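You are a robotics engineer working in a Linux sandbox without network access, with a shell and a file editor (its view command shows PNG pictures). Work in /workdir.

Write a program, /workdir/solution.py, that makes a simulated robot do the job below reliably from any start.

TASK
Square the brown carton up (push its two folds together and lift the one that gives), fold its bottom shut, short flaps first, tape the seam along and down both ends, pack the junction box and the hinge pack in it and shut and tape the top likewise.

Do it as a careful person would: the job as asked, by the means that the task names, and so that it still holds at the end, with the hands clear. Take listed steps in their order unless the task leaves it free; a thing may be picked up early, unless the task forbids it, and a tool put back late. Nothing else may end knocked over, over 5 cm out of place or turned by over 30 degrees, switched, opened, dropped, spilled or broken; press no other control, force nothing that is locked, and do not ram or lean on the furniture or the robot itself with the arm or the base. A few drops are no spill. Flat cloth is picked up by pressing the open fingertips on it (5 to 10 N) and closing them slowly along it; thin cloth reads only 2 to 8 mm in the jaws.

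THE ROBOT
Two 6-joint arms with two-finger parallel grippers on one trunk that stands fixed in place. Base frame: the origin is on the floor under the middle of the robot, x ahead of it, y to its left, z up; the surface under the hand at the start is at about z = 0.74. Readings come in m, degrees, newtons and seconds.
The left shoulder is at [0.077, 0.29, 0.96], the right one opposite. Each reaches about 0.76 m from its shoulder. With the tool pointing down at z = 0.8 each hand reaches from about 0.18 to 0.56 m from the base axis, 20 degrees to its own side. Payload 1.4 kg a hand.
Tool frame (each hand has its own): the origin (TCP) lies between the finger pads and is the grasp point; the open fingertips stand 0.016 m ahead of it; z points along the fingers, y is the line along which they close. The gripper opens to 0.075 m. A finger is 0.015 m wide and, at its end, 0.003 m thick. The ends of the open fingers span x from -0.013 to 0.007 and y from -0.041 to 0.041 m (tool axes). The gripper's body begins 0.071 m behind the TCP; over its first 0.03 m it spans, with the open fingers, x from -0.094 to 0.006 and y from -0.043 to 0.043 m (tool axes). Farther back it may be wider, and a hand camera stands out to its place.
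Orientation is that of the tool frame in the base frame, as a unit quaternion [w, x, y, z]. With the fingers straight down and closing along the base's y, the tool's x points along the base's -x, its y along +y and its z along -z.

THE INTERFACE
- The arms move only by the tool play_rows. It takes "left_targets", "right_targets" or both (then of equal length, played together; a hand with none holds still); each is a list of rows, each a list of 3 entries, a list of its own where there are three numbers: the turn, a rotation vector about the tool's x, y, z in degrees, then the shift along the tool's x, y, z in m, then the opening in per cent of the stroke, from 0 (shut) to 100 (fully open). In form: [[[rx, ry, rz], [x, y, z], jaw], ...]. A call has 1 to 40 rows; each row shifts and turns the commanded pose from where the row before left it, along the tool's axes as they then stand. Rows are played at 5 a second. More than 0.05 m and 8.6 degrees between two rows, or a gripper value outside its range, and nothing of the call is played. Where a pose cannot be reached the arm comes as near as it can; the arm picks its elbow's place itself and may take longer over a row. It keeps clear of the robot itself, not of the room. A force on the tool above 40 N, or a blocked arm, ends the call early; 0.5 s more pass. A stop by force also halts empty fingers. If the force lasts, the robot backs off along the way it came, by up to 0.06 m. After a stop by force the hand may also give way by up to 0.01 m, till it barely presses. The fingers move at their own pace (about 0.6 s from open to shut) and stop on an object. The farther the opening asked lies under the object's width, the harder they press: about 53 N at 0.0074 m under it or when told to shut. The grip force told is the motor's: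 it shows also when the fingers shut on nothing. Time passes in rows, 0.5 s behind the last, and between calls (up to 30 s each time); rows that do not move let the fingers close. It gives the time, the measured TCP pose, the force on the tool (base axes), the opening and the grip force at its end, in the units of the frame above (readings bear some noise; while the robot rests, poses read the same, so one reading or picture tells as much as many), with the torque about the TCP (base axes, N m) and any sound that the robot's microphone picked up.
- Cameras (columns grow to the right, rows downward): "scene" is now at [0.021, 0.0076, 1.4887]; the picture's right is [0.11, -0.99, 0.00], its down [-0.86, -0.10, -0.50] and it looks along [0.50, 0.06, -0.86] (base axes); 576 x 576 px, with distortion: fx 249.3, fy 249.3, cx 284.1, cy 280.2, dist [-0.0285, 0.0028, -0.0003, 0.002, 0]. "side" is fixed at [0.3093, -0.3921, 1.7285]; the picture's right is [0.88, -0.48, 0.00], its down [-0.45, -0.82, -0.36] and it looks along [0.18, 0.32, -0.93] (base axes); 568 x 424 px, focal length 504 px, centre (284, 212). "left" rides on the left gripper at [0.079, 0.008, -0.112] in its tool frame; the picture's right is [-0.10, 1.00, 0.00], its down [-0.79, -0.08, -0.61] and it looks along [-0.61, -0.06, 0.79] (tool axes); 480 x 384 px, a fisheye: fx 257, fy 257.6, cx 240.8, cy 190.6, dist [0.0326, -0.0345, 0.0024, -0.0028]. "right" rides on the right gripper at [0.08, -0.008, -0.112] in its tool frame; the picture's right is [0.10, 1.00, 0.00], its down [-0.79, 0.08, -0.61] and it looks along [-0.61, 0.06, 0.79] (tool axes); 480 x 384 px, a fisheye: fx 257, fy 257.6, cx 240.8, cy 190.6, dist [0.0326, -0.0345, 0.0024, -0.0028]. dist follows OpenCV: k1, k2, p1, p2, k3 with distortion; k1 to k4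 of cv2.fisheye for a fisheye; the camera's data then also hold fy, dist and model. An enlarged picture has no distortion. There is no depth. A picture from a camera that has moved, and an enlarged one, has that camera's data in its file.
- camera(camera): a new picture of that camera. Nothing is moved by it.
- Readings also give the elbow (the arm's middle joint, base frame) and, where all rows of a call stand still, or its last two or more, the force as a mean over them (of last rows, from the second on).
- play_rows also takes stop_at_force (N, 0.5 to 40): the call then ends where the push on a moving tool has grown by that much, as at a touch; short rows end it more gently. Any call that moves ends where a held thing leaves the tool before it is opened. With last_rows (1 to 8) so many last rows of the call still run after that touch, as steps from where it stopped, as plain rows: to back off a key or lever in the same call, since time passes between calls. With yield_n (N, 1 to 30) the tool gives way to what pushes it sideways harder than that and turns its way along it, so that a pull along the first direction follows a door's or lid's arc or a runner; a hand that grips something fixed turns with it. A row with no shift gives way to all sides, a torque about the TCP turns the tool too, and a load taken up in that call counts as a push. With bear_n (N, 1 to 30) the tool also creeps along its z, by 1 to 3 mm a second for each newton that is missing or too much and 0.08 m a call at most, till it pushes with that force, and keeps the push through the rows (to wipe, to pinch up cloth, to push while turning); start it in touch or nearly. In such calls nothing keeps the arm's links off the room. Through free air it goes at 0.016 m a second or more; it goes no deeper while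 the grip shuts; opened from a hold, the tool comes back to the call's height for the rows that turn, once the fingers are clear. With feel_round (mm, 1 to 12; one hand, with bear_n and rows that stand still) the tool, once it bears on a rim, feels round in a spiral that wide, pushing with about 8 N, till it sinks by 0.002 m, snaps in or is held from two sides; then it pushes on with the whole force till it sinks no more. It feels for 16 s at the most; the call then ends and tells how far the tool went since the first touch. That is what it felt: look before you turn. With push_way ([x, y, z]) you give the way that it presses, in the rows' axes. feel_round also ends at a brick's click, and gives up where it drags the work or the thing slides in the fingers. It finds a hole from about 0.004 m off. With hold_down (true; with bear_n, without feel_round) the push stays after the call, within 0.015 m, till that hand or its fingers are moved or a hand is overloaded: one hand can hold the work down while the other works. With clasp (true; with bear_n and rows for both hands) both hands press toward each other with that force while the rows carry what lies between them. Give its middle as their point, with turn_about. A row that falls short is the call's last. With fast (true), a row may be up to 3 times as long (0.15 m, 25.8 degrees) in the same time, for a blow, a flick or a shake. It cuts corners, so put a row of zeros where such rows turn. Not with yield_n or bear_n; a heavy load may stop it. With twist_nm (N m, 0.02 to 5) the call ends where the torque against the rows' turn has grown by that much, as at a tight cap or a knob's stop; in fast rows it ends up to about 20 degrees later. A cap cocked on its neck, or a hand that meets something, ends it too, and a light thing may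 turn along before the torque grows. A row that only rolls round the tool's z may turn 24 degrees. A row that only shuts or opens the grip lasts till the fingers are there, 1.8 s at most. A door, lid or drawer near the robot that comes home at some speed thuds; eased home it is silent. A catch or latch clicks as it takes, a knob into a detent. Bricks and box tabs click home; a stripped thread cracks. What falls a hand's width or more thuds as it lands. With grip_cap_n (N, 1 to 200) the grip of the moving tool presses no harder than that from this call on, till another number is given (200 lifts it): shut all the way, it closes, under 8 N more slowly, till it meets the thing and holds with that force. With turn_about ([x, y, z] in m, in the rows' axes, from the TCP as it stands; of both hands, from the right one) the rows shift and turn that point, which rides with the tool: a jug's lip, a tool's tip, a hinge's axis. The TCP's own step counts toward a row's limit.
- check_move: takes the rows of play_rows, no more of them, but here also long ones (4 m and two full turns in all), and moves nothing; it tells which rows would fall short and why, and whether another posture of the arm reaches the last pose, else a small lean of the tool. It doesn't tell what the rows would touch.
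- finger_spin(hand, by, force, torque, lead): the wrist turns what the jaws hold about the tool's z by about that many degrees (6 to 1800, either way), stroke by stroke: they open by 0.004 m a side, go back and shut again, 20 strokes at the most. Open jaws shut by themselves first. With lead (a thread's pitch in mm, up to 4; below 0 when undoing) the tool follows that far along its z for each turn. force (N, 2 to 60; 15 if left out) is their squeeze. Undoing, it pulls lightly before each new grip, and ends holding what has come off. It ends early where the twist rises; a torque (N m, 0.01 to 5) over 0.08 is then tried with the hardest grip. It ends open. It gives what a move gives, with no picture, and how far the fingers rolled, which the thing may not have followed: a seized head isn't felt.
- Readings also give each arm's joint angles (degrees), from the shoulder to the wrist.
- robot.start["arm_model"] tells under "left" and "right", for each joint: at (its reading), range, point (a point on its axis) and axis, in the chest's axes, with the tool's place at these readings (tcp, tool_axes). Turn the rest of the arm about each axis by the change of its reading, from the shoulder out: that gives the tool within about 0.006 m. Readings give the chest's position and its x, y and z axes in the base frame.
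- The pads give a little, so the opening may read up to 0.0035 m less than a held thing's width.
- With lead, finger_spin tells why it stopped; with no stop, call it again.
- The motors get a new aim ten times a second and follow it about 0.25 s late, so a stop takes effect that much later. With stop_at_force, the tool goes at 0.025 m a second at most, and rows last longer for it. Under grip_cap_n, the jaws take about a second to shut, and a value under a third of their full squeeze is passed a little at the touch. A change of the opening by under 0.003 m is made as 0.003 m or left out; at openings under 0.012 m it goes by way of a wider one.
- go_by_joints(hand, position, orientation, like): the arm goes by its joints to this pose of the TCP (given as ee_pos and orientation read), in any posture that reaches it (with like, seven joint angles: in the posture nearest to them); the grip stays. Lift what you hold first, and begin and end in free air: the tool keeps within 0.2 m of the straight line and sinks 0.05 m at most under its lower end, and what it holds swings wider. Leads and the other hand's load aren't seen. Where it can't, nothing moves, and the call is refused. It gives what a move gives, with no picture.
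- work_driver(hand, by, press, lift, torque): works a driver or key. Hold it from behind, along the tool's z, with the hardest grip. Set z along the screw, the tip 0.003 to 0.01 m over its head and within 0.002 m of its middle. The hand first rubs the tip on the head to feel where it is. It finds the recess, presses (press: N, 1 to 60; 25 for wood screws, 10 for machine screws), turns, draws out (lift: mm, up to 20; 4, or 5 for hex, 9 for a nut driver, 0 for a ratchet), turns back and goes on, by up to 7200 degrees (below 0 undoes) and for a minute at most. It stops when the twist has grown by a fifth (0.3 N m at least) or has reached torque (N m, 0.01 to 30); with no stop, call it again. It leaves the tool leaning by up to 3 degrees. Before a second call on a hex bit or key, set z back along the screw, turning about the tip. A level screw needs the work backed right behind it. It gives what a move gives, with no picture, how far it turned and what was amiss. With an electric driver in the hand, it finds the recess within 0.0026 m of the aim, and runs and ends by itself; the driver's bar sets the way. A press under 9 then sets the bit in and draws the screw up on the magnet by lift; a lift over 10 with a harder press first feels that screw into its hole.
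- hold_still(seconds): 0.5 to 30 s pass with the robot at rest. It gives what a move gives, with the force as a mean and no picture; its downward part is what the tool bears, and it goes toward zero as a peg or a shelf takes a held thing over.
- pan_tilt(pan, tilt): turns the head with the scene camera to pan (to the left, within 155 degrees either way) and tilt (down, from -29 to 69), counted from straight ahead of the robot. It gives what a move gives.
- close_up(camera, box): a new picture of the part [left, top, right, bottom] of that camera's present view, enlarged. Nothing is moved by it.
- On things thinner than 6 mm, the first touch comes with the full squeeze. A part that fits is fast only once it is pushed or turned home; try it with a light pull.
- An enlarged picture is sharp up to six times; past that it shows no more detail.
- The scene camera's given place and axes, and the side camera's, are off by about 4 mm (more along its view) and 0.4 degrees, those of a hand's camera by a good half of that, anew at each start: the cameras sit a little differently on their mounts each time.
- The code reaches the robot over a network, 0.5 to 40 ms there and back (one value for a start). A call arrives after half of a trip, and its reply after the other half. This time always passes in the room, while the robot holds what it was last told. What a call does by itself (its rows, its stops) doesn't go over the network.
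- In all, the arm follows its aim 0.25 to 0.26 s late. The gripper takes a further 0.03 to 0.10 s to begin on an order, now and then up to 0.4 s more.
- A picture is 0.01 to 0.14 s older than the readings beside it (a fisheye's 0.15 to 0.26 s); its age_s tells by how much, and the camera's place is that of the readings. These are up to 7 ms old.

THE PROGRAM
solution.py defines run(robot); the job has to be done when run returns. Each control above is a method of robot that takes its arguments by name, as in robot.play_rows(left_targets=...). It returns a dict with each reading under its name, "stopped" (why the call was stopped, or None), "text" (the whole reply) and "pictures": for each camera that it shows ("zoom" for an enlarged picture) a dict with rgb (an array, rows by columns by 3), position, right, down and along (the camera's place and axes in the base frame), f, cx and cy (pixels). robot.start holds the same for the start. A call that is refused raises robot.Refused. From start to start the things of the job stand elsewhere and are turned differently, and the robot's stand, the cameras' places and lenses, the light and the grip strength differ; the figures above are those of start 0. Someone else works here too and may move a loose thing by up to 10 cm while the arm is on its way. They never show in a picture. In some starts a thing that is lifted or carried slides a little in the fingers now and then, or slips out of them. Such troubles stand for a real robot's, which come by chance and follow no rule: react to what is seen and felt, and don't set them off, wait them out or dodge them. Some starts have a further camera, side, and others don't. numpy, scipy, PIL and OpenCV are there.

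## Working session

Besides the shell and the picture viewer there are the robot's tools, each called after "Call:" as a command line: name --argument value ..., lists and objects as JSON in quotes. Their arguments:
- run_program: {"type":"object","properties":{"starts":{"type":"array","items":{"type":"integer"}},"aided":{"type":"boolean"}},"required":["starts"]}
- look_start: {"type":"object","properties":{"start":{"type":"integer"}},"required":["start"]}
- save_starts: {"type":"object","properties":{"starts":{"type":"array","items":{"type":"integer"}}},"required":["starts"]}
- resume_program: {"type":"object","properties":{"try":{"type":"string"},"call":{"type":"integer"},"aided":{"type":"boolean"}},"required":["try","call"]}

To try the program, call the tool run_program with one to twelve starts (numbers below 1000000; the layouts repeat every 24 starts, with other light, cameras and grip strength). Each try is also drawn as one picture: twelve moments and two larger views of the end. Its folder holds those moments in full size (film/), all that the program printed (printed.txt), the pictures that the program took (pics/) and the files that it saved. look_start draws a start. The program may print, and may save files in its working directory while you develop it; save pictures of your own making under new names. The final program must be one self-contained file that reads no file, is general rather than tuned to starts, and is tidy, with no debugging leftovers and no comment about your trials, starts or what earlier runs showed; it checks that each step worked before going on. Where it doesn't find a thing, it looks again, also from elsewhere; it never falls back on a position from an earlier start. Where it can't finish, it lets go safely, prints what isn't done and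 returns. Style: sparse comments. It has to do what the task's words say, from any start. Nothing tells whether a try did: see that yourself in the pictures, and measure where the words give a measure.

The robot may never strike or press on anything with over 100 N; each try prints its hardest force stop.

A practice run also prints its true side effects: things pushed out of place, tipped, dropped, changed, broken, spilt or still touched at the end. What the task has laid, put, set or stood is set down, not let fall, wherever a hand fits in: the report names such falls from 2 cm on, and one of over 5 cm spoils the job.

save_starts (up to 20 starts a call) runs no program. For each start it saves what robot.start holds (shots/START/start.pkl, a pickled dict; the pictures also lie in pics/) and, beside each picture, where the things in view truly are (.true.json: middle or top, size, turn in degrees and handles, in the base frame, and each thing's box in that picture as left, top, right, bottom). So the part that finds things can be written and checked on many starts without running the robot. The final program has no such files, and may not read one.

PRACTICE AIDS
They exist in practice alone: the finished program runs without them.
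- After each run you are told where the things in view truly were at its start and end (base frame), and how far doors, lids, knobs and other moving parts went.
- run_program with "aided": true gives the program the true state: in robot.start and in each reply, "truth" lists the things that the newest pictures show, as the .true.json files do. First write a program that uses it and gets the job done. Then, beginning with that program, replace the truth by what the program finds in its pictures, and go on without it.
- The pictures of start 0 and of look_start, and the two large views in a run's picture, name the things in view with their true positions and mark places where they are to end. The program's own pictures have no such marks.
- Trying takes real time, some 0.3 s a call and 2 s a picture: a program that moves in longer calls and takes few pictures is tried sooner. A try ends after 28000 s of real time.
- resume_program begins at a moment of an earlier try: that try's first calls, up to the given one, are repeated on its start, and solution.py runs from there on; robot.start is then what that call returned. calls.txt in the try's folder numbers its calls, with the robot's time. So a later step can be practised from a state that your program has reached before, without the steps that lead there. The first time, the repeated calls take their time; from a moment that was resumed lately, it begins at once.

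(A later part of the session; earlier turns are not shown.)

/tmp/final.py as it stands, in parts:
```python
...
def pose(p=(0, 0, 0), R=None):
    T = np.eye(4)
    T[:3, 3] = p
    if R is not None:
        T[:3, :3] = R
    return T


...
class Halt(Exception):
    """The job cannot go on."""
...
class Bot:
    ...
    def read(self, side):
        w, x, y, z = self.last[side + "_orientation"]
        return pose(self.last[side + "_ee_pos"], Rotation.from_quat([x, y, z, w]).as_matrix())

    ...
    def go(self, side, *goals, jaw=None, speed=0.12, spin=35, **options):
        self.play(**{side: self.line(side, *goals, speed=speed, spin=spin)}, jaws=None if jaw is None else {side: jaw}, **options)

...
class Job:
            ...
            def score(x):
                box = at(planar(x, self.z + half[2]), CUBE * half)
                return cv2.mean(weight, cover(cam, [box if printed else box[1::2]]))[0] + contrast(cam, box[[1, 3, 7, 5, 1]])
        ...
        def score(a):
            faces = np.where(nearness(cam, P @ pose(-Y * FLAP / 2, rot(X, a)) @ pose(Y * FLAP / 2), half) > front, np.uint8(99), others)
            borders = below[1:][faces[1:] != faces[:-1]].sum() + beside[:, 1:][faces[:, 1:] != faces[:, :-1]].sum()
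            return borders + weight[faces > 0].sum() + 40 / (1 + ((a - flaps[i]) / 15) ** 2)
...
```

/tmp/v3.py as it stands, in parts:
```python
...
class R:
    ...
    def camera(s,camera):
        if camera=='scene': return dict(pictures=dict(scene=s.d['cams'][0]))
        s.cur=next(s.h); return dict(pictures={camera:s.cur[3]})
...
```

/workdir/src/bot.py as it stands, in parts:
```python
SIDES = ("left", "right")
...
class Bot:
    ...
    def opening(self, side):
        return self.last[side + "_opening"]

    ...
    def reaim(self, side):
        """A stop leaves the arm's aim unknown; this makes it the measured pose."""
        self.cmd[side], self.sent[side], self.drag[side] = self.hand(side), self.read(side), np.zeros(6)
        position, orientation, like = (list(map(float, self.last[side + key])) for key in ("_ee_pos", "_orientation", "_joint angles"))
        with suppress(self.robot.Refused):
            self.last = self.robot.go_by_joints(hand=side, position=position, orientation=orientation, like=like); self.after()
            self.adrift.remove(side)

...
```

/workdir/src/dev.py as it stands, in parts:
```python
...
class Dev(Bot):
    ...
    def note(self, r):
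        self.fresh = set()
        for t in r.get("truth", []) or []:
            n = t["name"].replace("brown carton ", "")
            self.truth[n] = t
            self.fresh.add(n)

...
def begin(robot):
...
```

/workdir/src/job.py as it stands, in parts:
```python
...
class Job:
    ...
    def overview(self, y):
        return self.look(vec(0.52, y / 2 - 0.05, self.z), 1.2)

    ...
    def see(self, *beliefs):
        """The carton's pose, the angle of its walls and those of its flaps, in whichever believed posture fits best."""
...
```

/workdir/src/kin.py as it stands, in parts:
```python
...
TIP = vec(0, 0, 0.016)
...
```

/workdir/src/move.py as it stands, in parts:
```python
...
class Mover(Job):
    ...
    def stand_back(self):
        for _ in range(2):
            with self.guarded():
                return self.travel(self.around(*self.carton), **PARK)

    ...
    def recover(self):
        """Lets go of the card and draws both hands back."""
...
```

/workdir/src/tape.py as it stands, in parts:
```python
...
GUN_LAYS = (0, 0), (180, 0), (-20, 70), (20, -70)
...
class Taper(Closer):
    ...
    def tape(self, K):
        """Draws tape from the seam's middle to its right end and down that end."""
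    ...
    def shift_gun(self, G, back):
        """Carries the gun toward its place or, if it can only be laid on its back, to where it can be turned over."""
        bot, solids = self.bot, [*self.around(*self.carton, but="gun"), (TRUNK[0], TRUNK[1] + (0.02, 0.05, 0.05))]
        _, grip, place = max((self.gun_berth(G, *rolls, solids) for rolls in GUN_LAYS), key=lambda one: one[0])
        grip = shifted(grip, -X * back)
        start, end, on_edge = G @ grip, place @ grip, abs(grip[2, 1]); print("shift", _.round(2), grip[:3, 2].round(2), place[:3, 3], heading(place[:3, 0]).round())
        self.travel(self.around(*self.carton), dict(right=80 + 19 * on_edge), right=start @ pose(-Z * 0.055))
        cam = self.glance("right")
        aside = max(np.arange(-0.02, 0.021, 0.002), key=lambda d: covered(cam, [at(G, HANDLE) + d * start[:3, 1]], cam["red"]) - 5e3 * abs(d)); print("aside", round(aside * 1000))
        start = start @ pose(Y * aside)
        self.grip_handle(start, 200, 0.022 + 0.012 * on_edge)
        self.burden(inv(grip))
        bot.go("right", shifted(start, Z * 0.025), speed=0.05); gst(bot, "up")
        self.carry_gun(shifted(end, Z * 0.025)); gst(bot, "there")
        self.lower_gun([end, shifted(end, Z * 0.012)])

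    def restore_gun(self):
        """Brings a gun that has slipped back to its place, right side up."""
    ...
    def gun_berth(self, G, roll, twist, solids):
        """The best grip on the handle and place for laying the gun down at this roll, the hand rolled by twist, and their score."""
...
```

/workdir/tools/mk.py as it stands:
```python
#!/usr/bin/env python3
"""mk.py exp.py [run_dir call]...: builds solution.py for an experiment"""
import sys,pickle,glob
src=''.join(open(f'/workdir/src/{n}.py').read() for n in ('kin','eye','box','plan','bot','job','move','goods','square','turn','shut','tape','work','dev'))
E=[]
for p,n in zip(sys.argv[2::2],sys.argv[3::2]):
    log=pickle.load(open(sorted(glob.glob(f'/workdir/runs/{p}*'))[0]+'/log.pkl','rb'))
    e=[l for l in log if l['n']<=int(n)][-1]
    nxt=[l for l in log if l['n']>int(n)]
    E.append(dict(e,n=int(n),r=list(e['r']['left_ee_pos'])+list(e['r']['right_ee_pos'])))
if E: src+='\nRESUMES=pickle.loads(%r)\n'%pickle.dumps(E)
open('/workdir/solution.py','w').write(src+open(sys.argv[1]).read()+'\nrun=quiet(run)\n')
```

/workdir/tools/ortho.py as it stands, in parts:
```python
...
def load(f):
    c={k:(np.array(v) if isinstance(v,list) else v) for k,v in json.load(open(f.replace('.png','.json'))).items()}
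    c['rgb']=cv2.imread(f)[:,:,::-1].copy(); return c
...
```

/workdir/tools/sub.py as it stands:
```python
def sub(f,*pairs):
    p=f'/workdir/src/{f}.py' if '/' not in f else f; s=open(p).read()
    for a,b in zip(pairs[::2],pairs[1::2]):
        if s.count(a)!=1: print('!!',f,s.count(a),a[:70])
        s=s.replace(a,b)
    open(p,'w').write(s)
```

```bash
cd /workdir && sed -n 140,258p src/dev.py; ls runs/171_start262 runs/173_start262; grep -n "" runs/171_start262/calls.txt | sed -n 280,345p | cut -c1-120; cat exp/e79.py exp/e59.py
```

```text
    K = T.get("K")
    if K is None:
        K = pose(T["inside"]["top"], rot(Z, c["yaw"])) @ pose(Y * 0.0397)
    if len(A) > 1:
        A, B = np.array(A), np.array(B)
        K = nudged(K, least_squares(lambda d: np.r_[(at(nudged(K, d), A) - B).ravel(), d * 0.002], np.zeros(6)).x)
    T["K"] = K
    return K, th, flaps


class Aided(Work):
    flipped, hybrid = False, False

    def zoom(self, point, size):
        close = self.robot.close_up
        def spy(**k):
            r = close(**k); self.bot.note(r); return r
        self.robot.close_up = spy
        try: return Work.zoom(self, point, size)
        finally: del self.robot.close_up

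    def look(self, point, size):
        global CAM
        CAM = Work.look(self, point, size)
        return CAM

    def see(self, *beliefs):
        beliefs = beliefs or [self.carton]
        K, a, f = Work.see(self, *beliefs)
        if not self.bot.truth:
            print(f"[{self.robot.n}] see", K[:2, 3].round(3), round(heading(K[:3, 0])), round(a), f[4:].round()); return K, a, f
        T, th, g = self.truly()
        pickle.dump(dict(cam={k: v for k, v in CAM.items() if k not in ("shade", "pale", *TINTS)}, wood=self.wood, leaflet=self.leaflet, z=self.z, beliefs=beliefs, truth=(T, th, g), fresh=self.bot.fresh), open(f"see{self.robot.n:03}.pkl", "wb"))
        print(re.sub(" +", " ", f"[{self.robot.n}] see {K[:2, 3].round(3)} {heading(K[:3, 0]):.0f} err {((K - T)[:3, 3] * 1000).round().astype(int)} {np.degrees(logm(K[:3, :3] @ T[:3, :3].T)).round().astype(int)} a {a:.0f}/{th:.0f} f {f[4:].round().astype(int)}/{g[4:].round().astype(int)}"))
        if self.hybrid:
            self.carton = K, a, g
        return self.carton

    def truly(self):
        K, a, f = cartontruth(self.bot)
        alike = [(K, a, f), (K @ pose(R=rot(Z, 180)), 180 - a, f[[4, 7, 6, 5, 0, 3, 2, 1]])]
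        alike += [(K @ pose((0, 0, arc(SHORT, a)[1] - SHORT), rot(Y, 180)), a, f[[2, 3, 0, 1, 6, 7, 4, 5]]) for K, a, f in alike]
        return max(alike, key=lambda c: (c[0][:3, :3] * self.carton[0][:3, :3]).sum())


def begin(robot):
    if "RESUMES" in globals():
        globals()["RESUME"] = min(RESUMES, key=lambda e: np.linalg.norm(np.r_[robot.start["left_ee_pos"], robot.start["right_ee_pos"]] - e["r"]))
    b = Dev(robot)
    j = Aided(b)
    b.job = j
    if "RESUME" in globals():
        vars(j).update(RESUME["job"])
    def st(tag, *sides):
        if not b.truth: return print(f"[{b.robot.n}] {tag}", *[f"{b.opening(h) * 1000:.1f}" for h in sides])
        K, th, f = cartontruth(b)
        I = lambda v: ",".join(str(int(round(x))) for x in np.ravel(v))
        now = np.r_[K[:3, 3] * 1000, Rotation.from_matrix(K[:3, :3]).as_euler('ZYX', True), th]
        s = f"{b.robot.n} {tag}"
        if abs(now - getattr(b, "k0", 999)).max() > 2.5: s += f" K{I(now[:3])} ypr{I(now[3:6])} a{I(th)}"; b.k0 = now
        if abs(f - getattr(b, "f0", 999)).max() > 2.5: s += " f" + I(f); b.f0 = f
        for h in sides:
            s += f" {h[0].upper()}{I(at(inv(K) @ b.hand(h), TIP) * 1000)} F{I(b.force(h))} o{b.opening(h) * 1000:.0f}"
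        print(s)
    def snap(size=0.45, cam="side", P=None):
        b.zoom(cam if cam != "side" or "side" in robot.start["pictures"] else "scene", cartontruth(b)[0][:3, 3] if P is None else P, size)
    def gh(j):
        if not b.truth: return
        cams = [j.look(at(b.hand("right") @ j.H, GUN_MIDDLE), 0.45), j.glance("right")]
        D = inv(b.hand("right") @ j.H) @ guntruth(b)
        pickle.dump(dict(cams=[{k: v for k, v in c.items() if k not in ("shade", *TINTS)} for c in cams], woods=[j.wood, j.eyes["right"][1]], hand=b.hand("right"), H=j.H, G=guntruth(b), K=j.carton, T=j.truly()), open(f"gun{b.robot.n:04}.pkl", "wb"))
        print("inhand", ((at(D, ROLLER) - ROLLER) * 1000).round(), np.degrees(logm(D[:3, :3])).round())
    def gt(name, s=None, pad=None):
        if name not in b.truth: return
        t = b.truth[name]; I = lambda v: ",".join(str(int(round(x))) for x in np.ravel(v))
        print(b.robot.n, name, I(vec(*t["centre"]) * 1000) if s else I(at(inv(j.truly()[0]), t["centre"]) * 1000), t["yaw"], t["tilt"], *(["pad", I((at(b.hand(s), pad) - t["centre"]) * 1000), "F", I(b.force(s))] if s else []), "" if name in b.fresh else "stale")
    globals().update(st=st, snap=snap, gt=gt, gh=gh)
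    return b, j
GROL = vec(0.2345, -0.0335, 0)


def GR(h, a):
    x = vec(np.cos(np.radians(a)), 0, -np.sin(np.radians(a))); y = vec(-x[2], 0, x[0])
    return rot(Z, h) @ np.column_stack([x, y, np.cross(x, y)])


def gst(b, tag):
    if not b.truth: return print(b.robot.n, tag)
    G = guntruth(b); K, th, f = cartontruth(b)
    K = b.job.truly()[0]; I = lambda v: " ".join(str(int(round(x))) for x in np.ravel(v))
    print(b.robot.n, tag, "K", I(K[:2, 3] * 1000), I(heading(K[:3, 0])), "roller", I((at(inv(K) @ G, GROL) - Y * HEIGHT) * 1000), "hat", I([np.degrees(np.arctan2(G[0, 2], -G[1, 2])), np.degrees(np.arctan2(-G[2, 0], G[2, 1])), b.truth["red tape gun"]["tilt"]]), "F", I(b.force("right")),
          "" if "red tape gun" in b.fresh else "STALE")



def gs(b, e):
    if not b.truth: return
    G = guntruth(b); K = b.job.truly()[0]; I = lambda v: " ".join(str(int(round(x))) for x in np.ravel(v))
    print("(" + I((at(inv(K) @ G, GROL) - Y * HEIGHT) * 1000), "|", I(e) + ")", end="")



def bare(c):
    return {k: v for k, v in c.items() if k not in ("shade", *TINTS)}


def gv(j, cam, G, x):
    if j.bot.truth: pickle.dump(dict(cam=bare(cam), wood=j.eyes["right"][1], G=G, x=x), open(f"butt{j.robot.n:04}.pkl", "wb"))


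def gd(j, cam, K, u):
    if j.bot.truth: pickle.dump(dict(cam=bare(cam), wood=j.wood, K=K, u=u, true=at(inv(j.truly()[0]) @ guntruth(j.bot), ROLLER) - Y * HEIGHT), open(f"roll{j.robot.n:04}.pkl", "wb"))


def gi(j, far, hand, H, new):
    if not j.bot.truth: return
    j.H = new; G = guntruth(j.bot); j.H = H
    print("roller off believed", (at(inv(hand), at(G, ROLLER)) - at(H, ROLLER)).round(3), "off found", (at(inv(hand), at(G, ROLLER)) - at(new, ROLLER)).round(3))
    pickle.dump(dict(far=far, wood=j.wood, hand=hand, H=H, G=G), open(f"hold{j.robot.n:04}.pkl", "wb"))
runs/171_start262:
calls.txt
film
film.png
pics
printed.txt
solution.py

runs/173_start262:
calls.txt
film
film.png
log.pkl
out.txt
pics
printed.txt
roll0179.pkl
roll0182.pkl
roll0184.pkl
roll0186.pkl
roll0188.pkl
roll0190.pkl
roll0192.pkl
roll0194.pkl
roll0196.pkl
roll0198.pkl
see044.pkl
see060.pkl
see065.pkl
see066.pkl
see088.pkl
see089.pkl
see096.pkl
see107.pkl
see108.pkl
see109.pkl
see125.pkl
see135.pkl
see143.pkl
see161.pkl
see227.pkl
see230.pkl
see233.pkl
see236.pkl
see237.pkl
see242.pkl
see273.pkl
see288.pkl
see289.pkl
see292.pkl
see295.pkl
see298.pkl
see301.pkl
see304.pkl
see307.pkl
see312.pkl
see317.pkl
see350.pkl
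see365.pkl
see366.pkl
see371.pkl
see404.pkl
see407.pkl
see408.pkl
see413.pkl
see446.pkl
see461.pkl
see462.pkl
see467.pkl
see492.pkl
solution.py
280:280 473.2 s play_rows
281:281 473.2 s close_up
282:282 476.4 s play_rows
283:283 477.1 s go_by_joints
284:284 477.9 s go_by_joints
285:285 478.6 s play_rows
286:286 480.1 s play_rows
287:287 480.8 s play_rows
288:288 482.3 s play_rows
289:289 485.9 s play_rows
290:290 485.9 s close_up
291:291 489.9 s play_rows
292:292 489.9 s close_up
293:293 493.0 s play_rows
294:294 493.0 s close_up
295:295 496.5 s close_up
296:296 500.5 s close_up
297:297 500.8 s close_up
298:298 510.4 s play_rows
299:299 510.4 s close_up
300:300 516.0 s play_rows
301:301 519.7 s play_rows
302:302 519.7 s close_up
303:303 523.2 s play_rows
304:304 524.1 s play_rows
305:305 525.6 s play_rows
306:306 526.4 s play_rows
307:307 527.9 s play_rows
308:308 532.0 s play_rows
309:309 535.7 s play_rows
def run(robot):
    b,j=begin(robot)
    cams=[robot.close_up(camera=c,box=box) for c,box in (("scene",[200,200,380,380]),)]
    b.robot.camera(camera="scene"); b.robot.camera(camera="side")
    b.k0=999; b.f0=999; st("now",*SIDES)
    for s in SIDES: print(s, b.last[s+"_joint angles"], ik(s,b.read(s))[1].round(), b.read(s)[:3,3], b.read(s)[:3,2].round(2))

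def run(robot):
    b,j=begin(robot)
    try:
        for name,step in j.steps():
            step(); print("DONE",name,b.robot.n,round(b.last["clock"]))
        j.stand_back(); j.see()
    except Halt as e: print('HALT',e); j.recover(); j.see()
    finally:
        robot.pan_tilt(pan=120,tilt=0)
```

```bash
cd /workdir && cat > exp/e103.py <<'EOF'
CAP=1200
def run(robot):
    b,j=begin(robot)
    j.H=None
    for s in SIDES:
        b.load[s], b.cargo[s] = (0.0, TIP), np.zeros((0, 3)); b.jaw[s]=min(100,b.opening(s)/0.00075); b.adrift.add(s); b.reaim(s)
    b.truth={}
    b.note(b.robot.camera(camera="scene"))
    try:
        print(j.carton); j.see(); print(j.carton); print(b.truth.get("red tape gun"))
        j.restore_gun(); j.see(); print("RESTORED",b.robot.n); print(b.truth.get("red tape gun"))
    except Halt as e: print('HALT',b.robot.n,e); j.recover(); j.stand_back(); j.overview(-0.3)
EOF
head -c 3000 runs/173_start262/out.txt | tail -c 1500; python3 tools/mk.py exp/e103.py 173_start262 295
```

```text
] -89 err [ 4 3 -5] [ 0 0 -1] a 12/10 f [0 0 0 0]/[ 1 0 -1 -1]
[89] see [ 0.494 -0.148] -89 err [ 4 4 -5] [0 0 0] a 12/10 f [0 0 0 0]/[ 1 0 -1 -1]
91 ready L-173,-7,-75 F-4,4,3 o0 R134,-9,-59 F5,-2,-1 o50
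93 top K486,-32,821 ypr-86,0,0 a135 L-134,0,-58 F3,-1,-2 o0 R51,-11,15 F1,-3,9 o51
94 free K489,-80,821 ypr-86,0,0 a91
[96] see [ 0.494 -0.077] -85 err [ 4 4 -5] [0 0 0] a 90/90 f [0 0 0 0]/[ 1 1 -1 -1]
flap -21.0
stand 0.07 right (0.025, -45, 1) -16.0
98 in R25,-79,78 F-4,0,-1 o64
99 raised K544,-73,859 ypr-86,0,-23 a90 R24,-70,101 F-5,0,-1 o50
100 pinch K549,-74,862 ypr-85,0,-26 a89 f1,0,-25,1,3,1,-1,-1 R25,-79,89 F-4,0,-1 o3
101 over K418,-29,900 ypr-106,-1,-64 a89 f1,0,-18,1,1,1,-1,-1 R22,-83,87 F-4,-2,-3 o3
102 down K416,-31,884 ypr-107,-1,-67 a93 f1,0,-15,1,2,1,-1,-1 R17,-85,84 F4,2,2 o3
103 loose K420,-35,881 ypr-107,0,-70 a92 R13,-91,78 F0,0,0 o23
104 stood K466,-50,865 ypr-107,0,-91 a90 R10,-77,98 F-6,0,-2 o34
105 free K470,-53,864 ypr-104,0,-90 a89 R12,-125,117 F-8,0,-2 o44
[107] see [ 0.475 -0.049] -104 err [ 5 4 -4] [0 0 0] a 91/91 f [0 0 0 0]/[-16 0 1 1]
[108] see [ 0.475 -0.049] -104 err [ 5 4 -4] [0 0 0] a 91/91 f [0 0 0 0]/[-16 0 1 1]
flaps [-21.   0.   0.   0.]
[109] see [ 0.475 -0.049] -104 err [ 5 4 -4] [0 0 0] a 91/91 f [-21 0 0 0]/[-16 0 1 1]
flaps [-21.   0.   0.   0.]
fold {'left': np.int64(20), 'right': np.int64(4)}
112 touch f1,2,-16,2,1,1,0,-1 L-88,-98,-13 F0,2,0 o48 R78,-98,-15 F-5,-2,-1 o39
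113 fold 10 2.5 f1,12,-16,11,1,1,0,-1 L-85,-95,-14 F5,3,3
```

Call:
resume_program --try "171_start262" --call 309 --aided true

```text
start 262: the program ran to its end; ended at 649 s after 55 calls; force stops 1, the hardest at 64 N; side effects: none; picture: runs/174_start262/film.png
truly, at the start (base frame, m): brown carton middle [0.423, -0.138, 0.749], turned -38.0 degrees; junction box middle [0.473, 0.183, 0.768], turned 28.0 degrees; brown carton inside top [0.399, -0.169, 0.821], turned -38.0 degrees; hinge pack middle [0.608, 0.173, 0.764], turned -123.0 degrees; brown carton left bottom flap middle [0.352, -0.181, 0.755], turned to 0.0 degrees (shut 90.0, open 0.0); brown carton front bottom flap middle [0.373, -0.202, 0.749], turned to 0.0 degrees (shut 90.0, open 0.0); brown carton left wall middle [0.399, -0.119, 0.755], turned to 2.0 degrees (shut 90.0, open 0.0); brown carton back bottom flap middle [0.484, -0.288, 0.758], turned to 0.0 degrees (shut 90.0, open 0.0); brown carton left top flap middle [0.447, -0.058, 0.755], turned to 0.0 degrees (shut 90.0, open 0.0); brown carton front top flap middle [0.473, -0.074, 0.749], turned to 0.0 degrees (shut 90.0, open 0.0); brown carton back wall middle [0.533, -0.224, 0.758], turned to 178.0 degrees (shut 90.0, open 0.0); brown carton back top flap middle [0.583, -0.159, 0.758], turned to 0.0 degrees (shut 90.0, open 0.0); red tape gun middle [0.412, -0.466, 0.776], turned 1.0 degrees
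truly, at the end (base frame, m): brown carton middle [0.546, -0.027, 0.864], turned 76.0 degrees; junction box middle [0.505, 0.293, 0.768], turned 0.0 degrees; brown carton inside top [0.476, -0.01, 0.903], turned 76.0 degrees; hinge pack middle [0.608, 0.173, 0.764], turned -123.0 degrees; red tape gun middle [0.41, -0.471, 0.776], turned 1.0 degrees
truly, parts that move: brown carton left bottom flap turns from 90 (shut) to 0 (open) degrees: 0 at the start, 0 to 104.4 on the way, 90 at the end; brown carton front bottom flap turns from 90 (shut) to 0 (open) degrees: 0 at the start, -0.1 to 90.3 on the way, 90.3 at the end; brown carton left wall turns from 90 (shut) to 0 (open) degrees: 2 at the start, 2 to 135 on the way, 89.7 at the end; brown carton back bottom flap turns from 90 (shut) to 0 (open) degrees: 0 at the start, -41.8 to 90.4 on the way, 90.3 at the end; brown carton left top flap turns from 90 (shut) to 0 (open) degrees: 0 at the start, -2.7 to 0.2 on the way, -1 at the end; brown carton front top flap turns from 90 (shut) to 0 (open) degrees: 0 at the start, -0.8 to 3.8 on the way, 0.1 at the end; brown carton back wall turns from 90 (shut) to 0 (open) degrees: 178 at the start, 45 to 178 on the way, 90.3 at the end; brown carton back top flap turns from 90 (shut) to 0 (open) degrees: 0 at the start, -2.8 to 1.6 on the way, 1.6 at the end
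```

```bash
cd /workdir && cut -c1-260 runs/174_start262/out.txt
```

```text
(array([[-0.3317,  0.    , -0.9434,  0.5217],
       [-0.9434, -0.    ,  0.3317, -0.0167],
       [-0.    ,  1.    ,  0.    ,  0.8596],
       [ 0.    ,  0.    ,  0.    ,  1.    ]]), np.float64(91.03151452513708), array([ 0.,  0.,  0.,  0., 90., 90., 90., 90.]))
<carton 0.89> [299] see [ 0.505 -0.044] -103 err [-11 -64 -3] [1 0 0] a 90/178 f [90 90 90 90]/[0 0 0 0]
(array([[-0.2312,  0.    , -0.9729,  0.5052],
       [-0.9729, -0.    ,  0.2312, -0.0439],
       [-0.    ,  1.    ,  0.    ,  0.8596],
       [ 0.    ,  0.    ,  0.    ,  1.    ]]), np.float64(89.7230047566955), array([ 0.,  0.,  0.,  0., 90., 90., 90., 90.]))
None
!! again tape gun 0.0
!! moved tape gun
restore [ 0.6074 -0.1387  0.7772] [-126.  -21.  -90.]
berth 0 -3.76 -1.03 -1.03 1065 19
berth 180 -2.57 -1.03 -1.03 2659 19
berth -20 -0.86 -0.37 -0.37 2678 17
berth 20 -3.98 -1.52 -0.63 0 16
shift -0.86 [-0.64  0.77  0.  ] [ 0.49   -0.32    0.7932] -80.0
!! route right 7.1 -1
aside 6
!! stopped stopped in row 2 (right hand): the force on the tool passed its limit at 64 N (the readings are from after the stop); th
!! recover stopped in row 2 (right hand):
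restore [ 0.6064 -0.1378  0.7762] [-126.  -22.  -90.]
berth 0 -3.76 -1.03 -1.03 1065 19
berth 180 -2.57 -1.03 -1.03 2659 19
berth -20 -0.86 -0.37 -0.37 2678 17
berth 20 -3.99 -1.52 -0.63 0 16
shift -0.86 [-0.64  0.77  0.  ] [ 0.49   -0.32    0.7932] -80.0
!! route right 8.5 -2
aside 2
323 handle K476,-10,863 ypr76,0,-90 a90 f90,90,90,90,0,1,2,-1 R-100,96,-151 F2,0,4 o34
!r-5 324 up K 476 -10 -104 roller 313 -146 -63 hat -126 -1 90 F -2 0 -6 
!! route right 8.3 -1
325 there K 476 -10 -104 roller 525 -95 -134 hat 91 172 25 F 1 0 -2 
327 laid K 476 -10 -104 roller 523 -103 -138 hat 96 177 21 F -2 2 1 
!r-10 !r-24 !r-24 !r-24 !r-24 !r-24 !! again tape gun 0.0
!! moved tape gun
restore [ 0.4159 -0.4284  0.7716] [-47.   0.   0.]
berth 0 2.41 0.77 0.77 0 5
berth 180 -9.31 -3.25 0.77 2001 5
berth -20 -3.13 -1.28 -1.05 1062 25
berth 20 -3.9 -1.53 -1.37 1350 30
shift 2.41 [ 0.34  0.   -0.94] [ 0.3272 -0.4872  0.7716] 0.0
aside 0
340 handle R-438,111,-68 F-3,2,1 o22
341 up K 476 -10 -104 roller 574 -121 -207 hat -24 23 1 F 0 2 -6 
342 there K 476 -10 -104 roller 482 -122 -192 hat 33 34 1 F 4 -2 -5 
344 laid K 476 -10 -104 roller 478 -139 -195 hat 12 11 0 F 0 -1 2 
!! moved tape gun
restore [ 0.325  -0.489   0.7716] [0. 0. 0.]
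<carton 0.93> [350] see [ 0.481 -0.007] -104 err [ 5 3 -4] [0 1 0] a 91/90 f [90 90 90 90]/[90 90 90 90]
RESTORED 350
{'name': 'red tape gun', 'centre': [0.41, -0.471, 0.776], 'size': [0.307, 0.125, 0.058], 'yaw': 1.0, 'tilt': 0, 'foot_top_z': [0.747, 0.805], 'handles': [[0.317, -0.489, 0.776]]}
```

View /workdir/runs/174_start262/film.png

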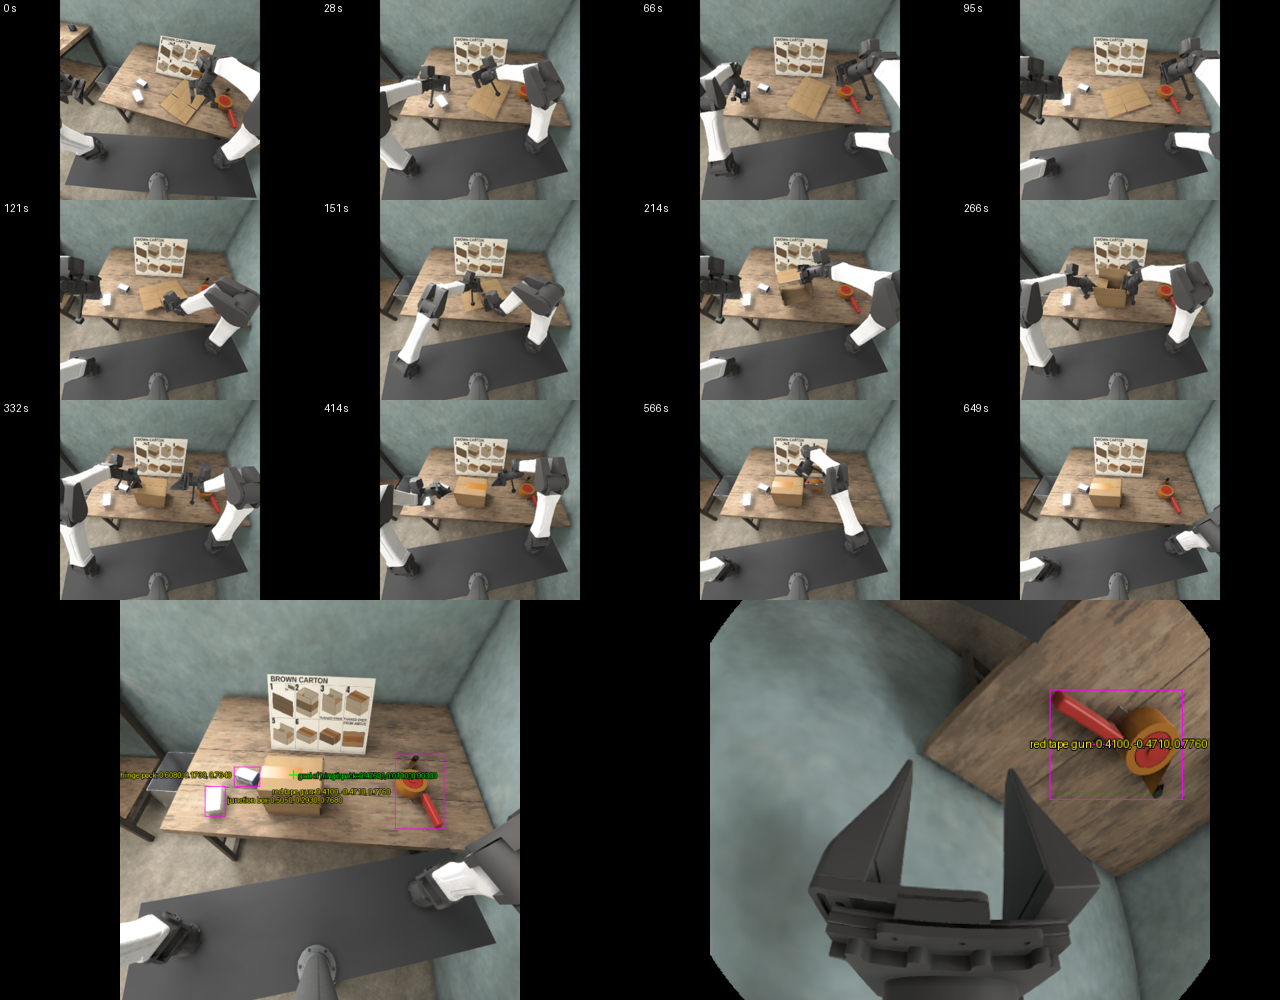

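```bash
cd /workdir && python3 - <<'EOF'
exec(open('tools/sub.py').read())
sub('/workdir/src/tape.py',
'''        _, grip, place = max((self.gun_berth(G, *rolls, solids) for rolls in GUN_LAYS), key=lambda one: one[0])
''','''        score, grip, place = max((self.gun_berth(G, *rolls, solids) for rolls in GUN_LAYS), key=lambda one: one[0])
        if score < -3.5:
            raise Halt("the tape gun lies out of reach")
''',
'print("shift", _.round(2),','print("shift", score.round(2),',
'''        start = start @ pose(Y * aside)
''','''        start = start @ pose(Y * aside)
        bot.go("right", start, speed=0.02)
''')
EOF
python3 tools/final.py; diff solution.py final_171.py
```

```text
2039 lines; (120, 154) (140, 42) (160, 0) (180, 0) semicolons []
undefined set()
unknown attrs set()
699c699
< def gun_match(cam, seen, screened=0):
---
> def gun_match(cam, seen):
701c701
<     stuff = np.uint8(seen["red"] + 2 * seen["tape"] + 3 * seen["wood"] + 4 * screened * (1 - seen["red"] - seen["wood"]))
---
>     stuff = np.uint8(seen["red"] + 2 * seen["tape"] + 3 * seen["wood"])
806a807
>         self.G = self.find_gun(self.overview(-0.6))[1]
809d809
<         self.G = self.find_gun(self.overview(-0.6))[1]
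823,827d822
<     def screen(self, cam):
<         """Where the carton may hide things in a picture."""
<         K, angle, flaps = self.carton
<         return cover(cam, [board for board in at(K, corners(boards(angle, flaps))) if board[:, 2].max() > self.z + 0.08])
< 
831c826,827
<         screened = self.screen(cam)
---
>         K, angle, flaps = self.carton
>         screened = cover(cam, [board for board in at(K, corners(boards(angle, flaps))) if board[:, 2].max() > self.z + 0.08])
847,848c843,844
<         match = gun_match(cam, seen, self.screen(cam))
<         score = lambda x: match(resting(x, self.z))[0]
---
>         match = gun_match(cam, seen)
>         score, share = lambda x: match(resting(x, self.z))[0], lambda x: match(resting(x, self.z))[1]
855c851
<         if gun_match(cam, seen)(resting(x, self.z))[1] < 0.78 and seen["red"].sum() > 100:
---
>         if share(x) < 0.78 and seen["red"].sum() > 100:
859c855
<         return match(resting(x, self.z))[1], resting(x, self.z)
---
>         return share(x), resting(x, self.z)
1931,1933c1927
<         score, grip, place = max((self.gun_berth(G, *rolls, solids) for rolls in GUN_LAYS), key=lambda one: one[0])
<         if score < -3.5:
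<             raise Halt("the tape gun lies out of reach")
---
>         _, grip, place = max((self.gun_berth(G, *rolls, solids) for rolls in GUN_LAYS), key=lambda one: one[0])
1940d1933
<         bot.go("right", start, speed=0.02)
```

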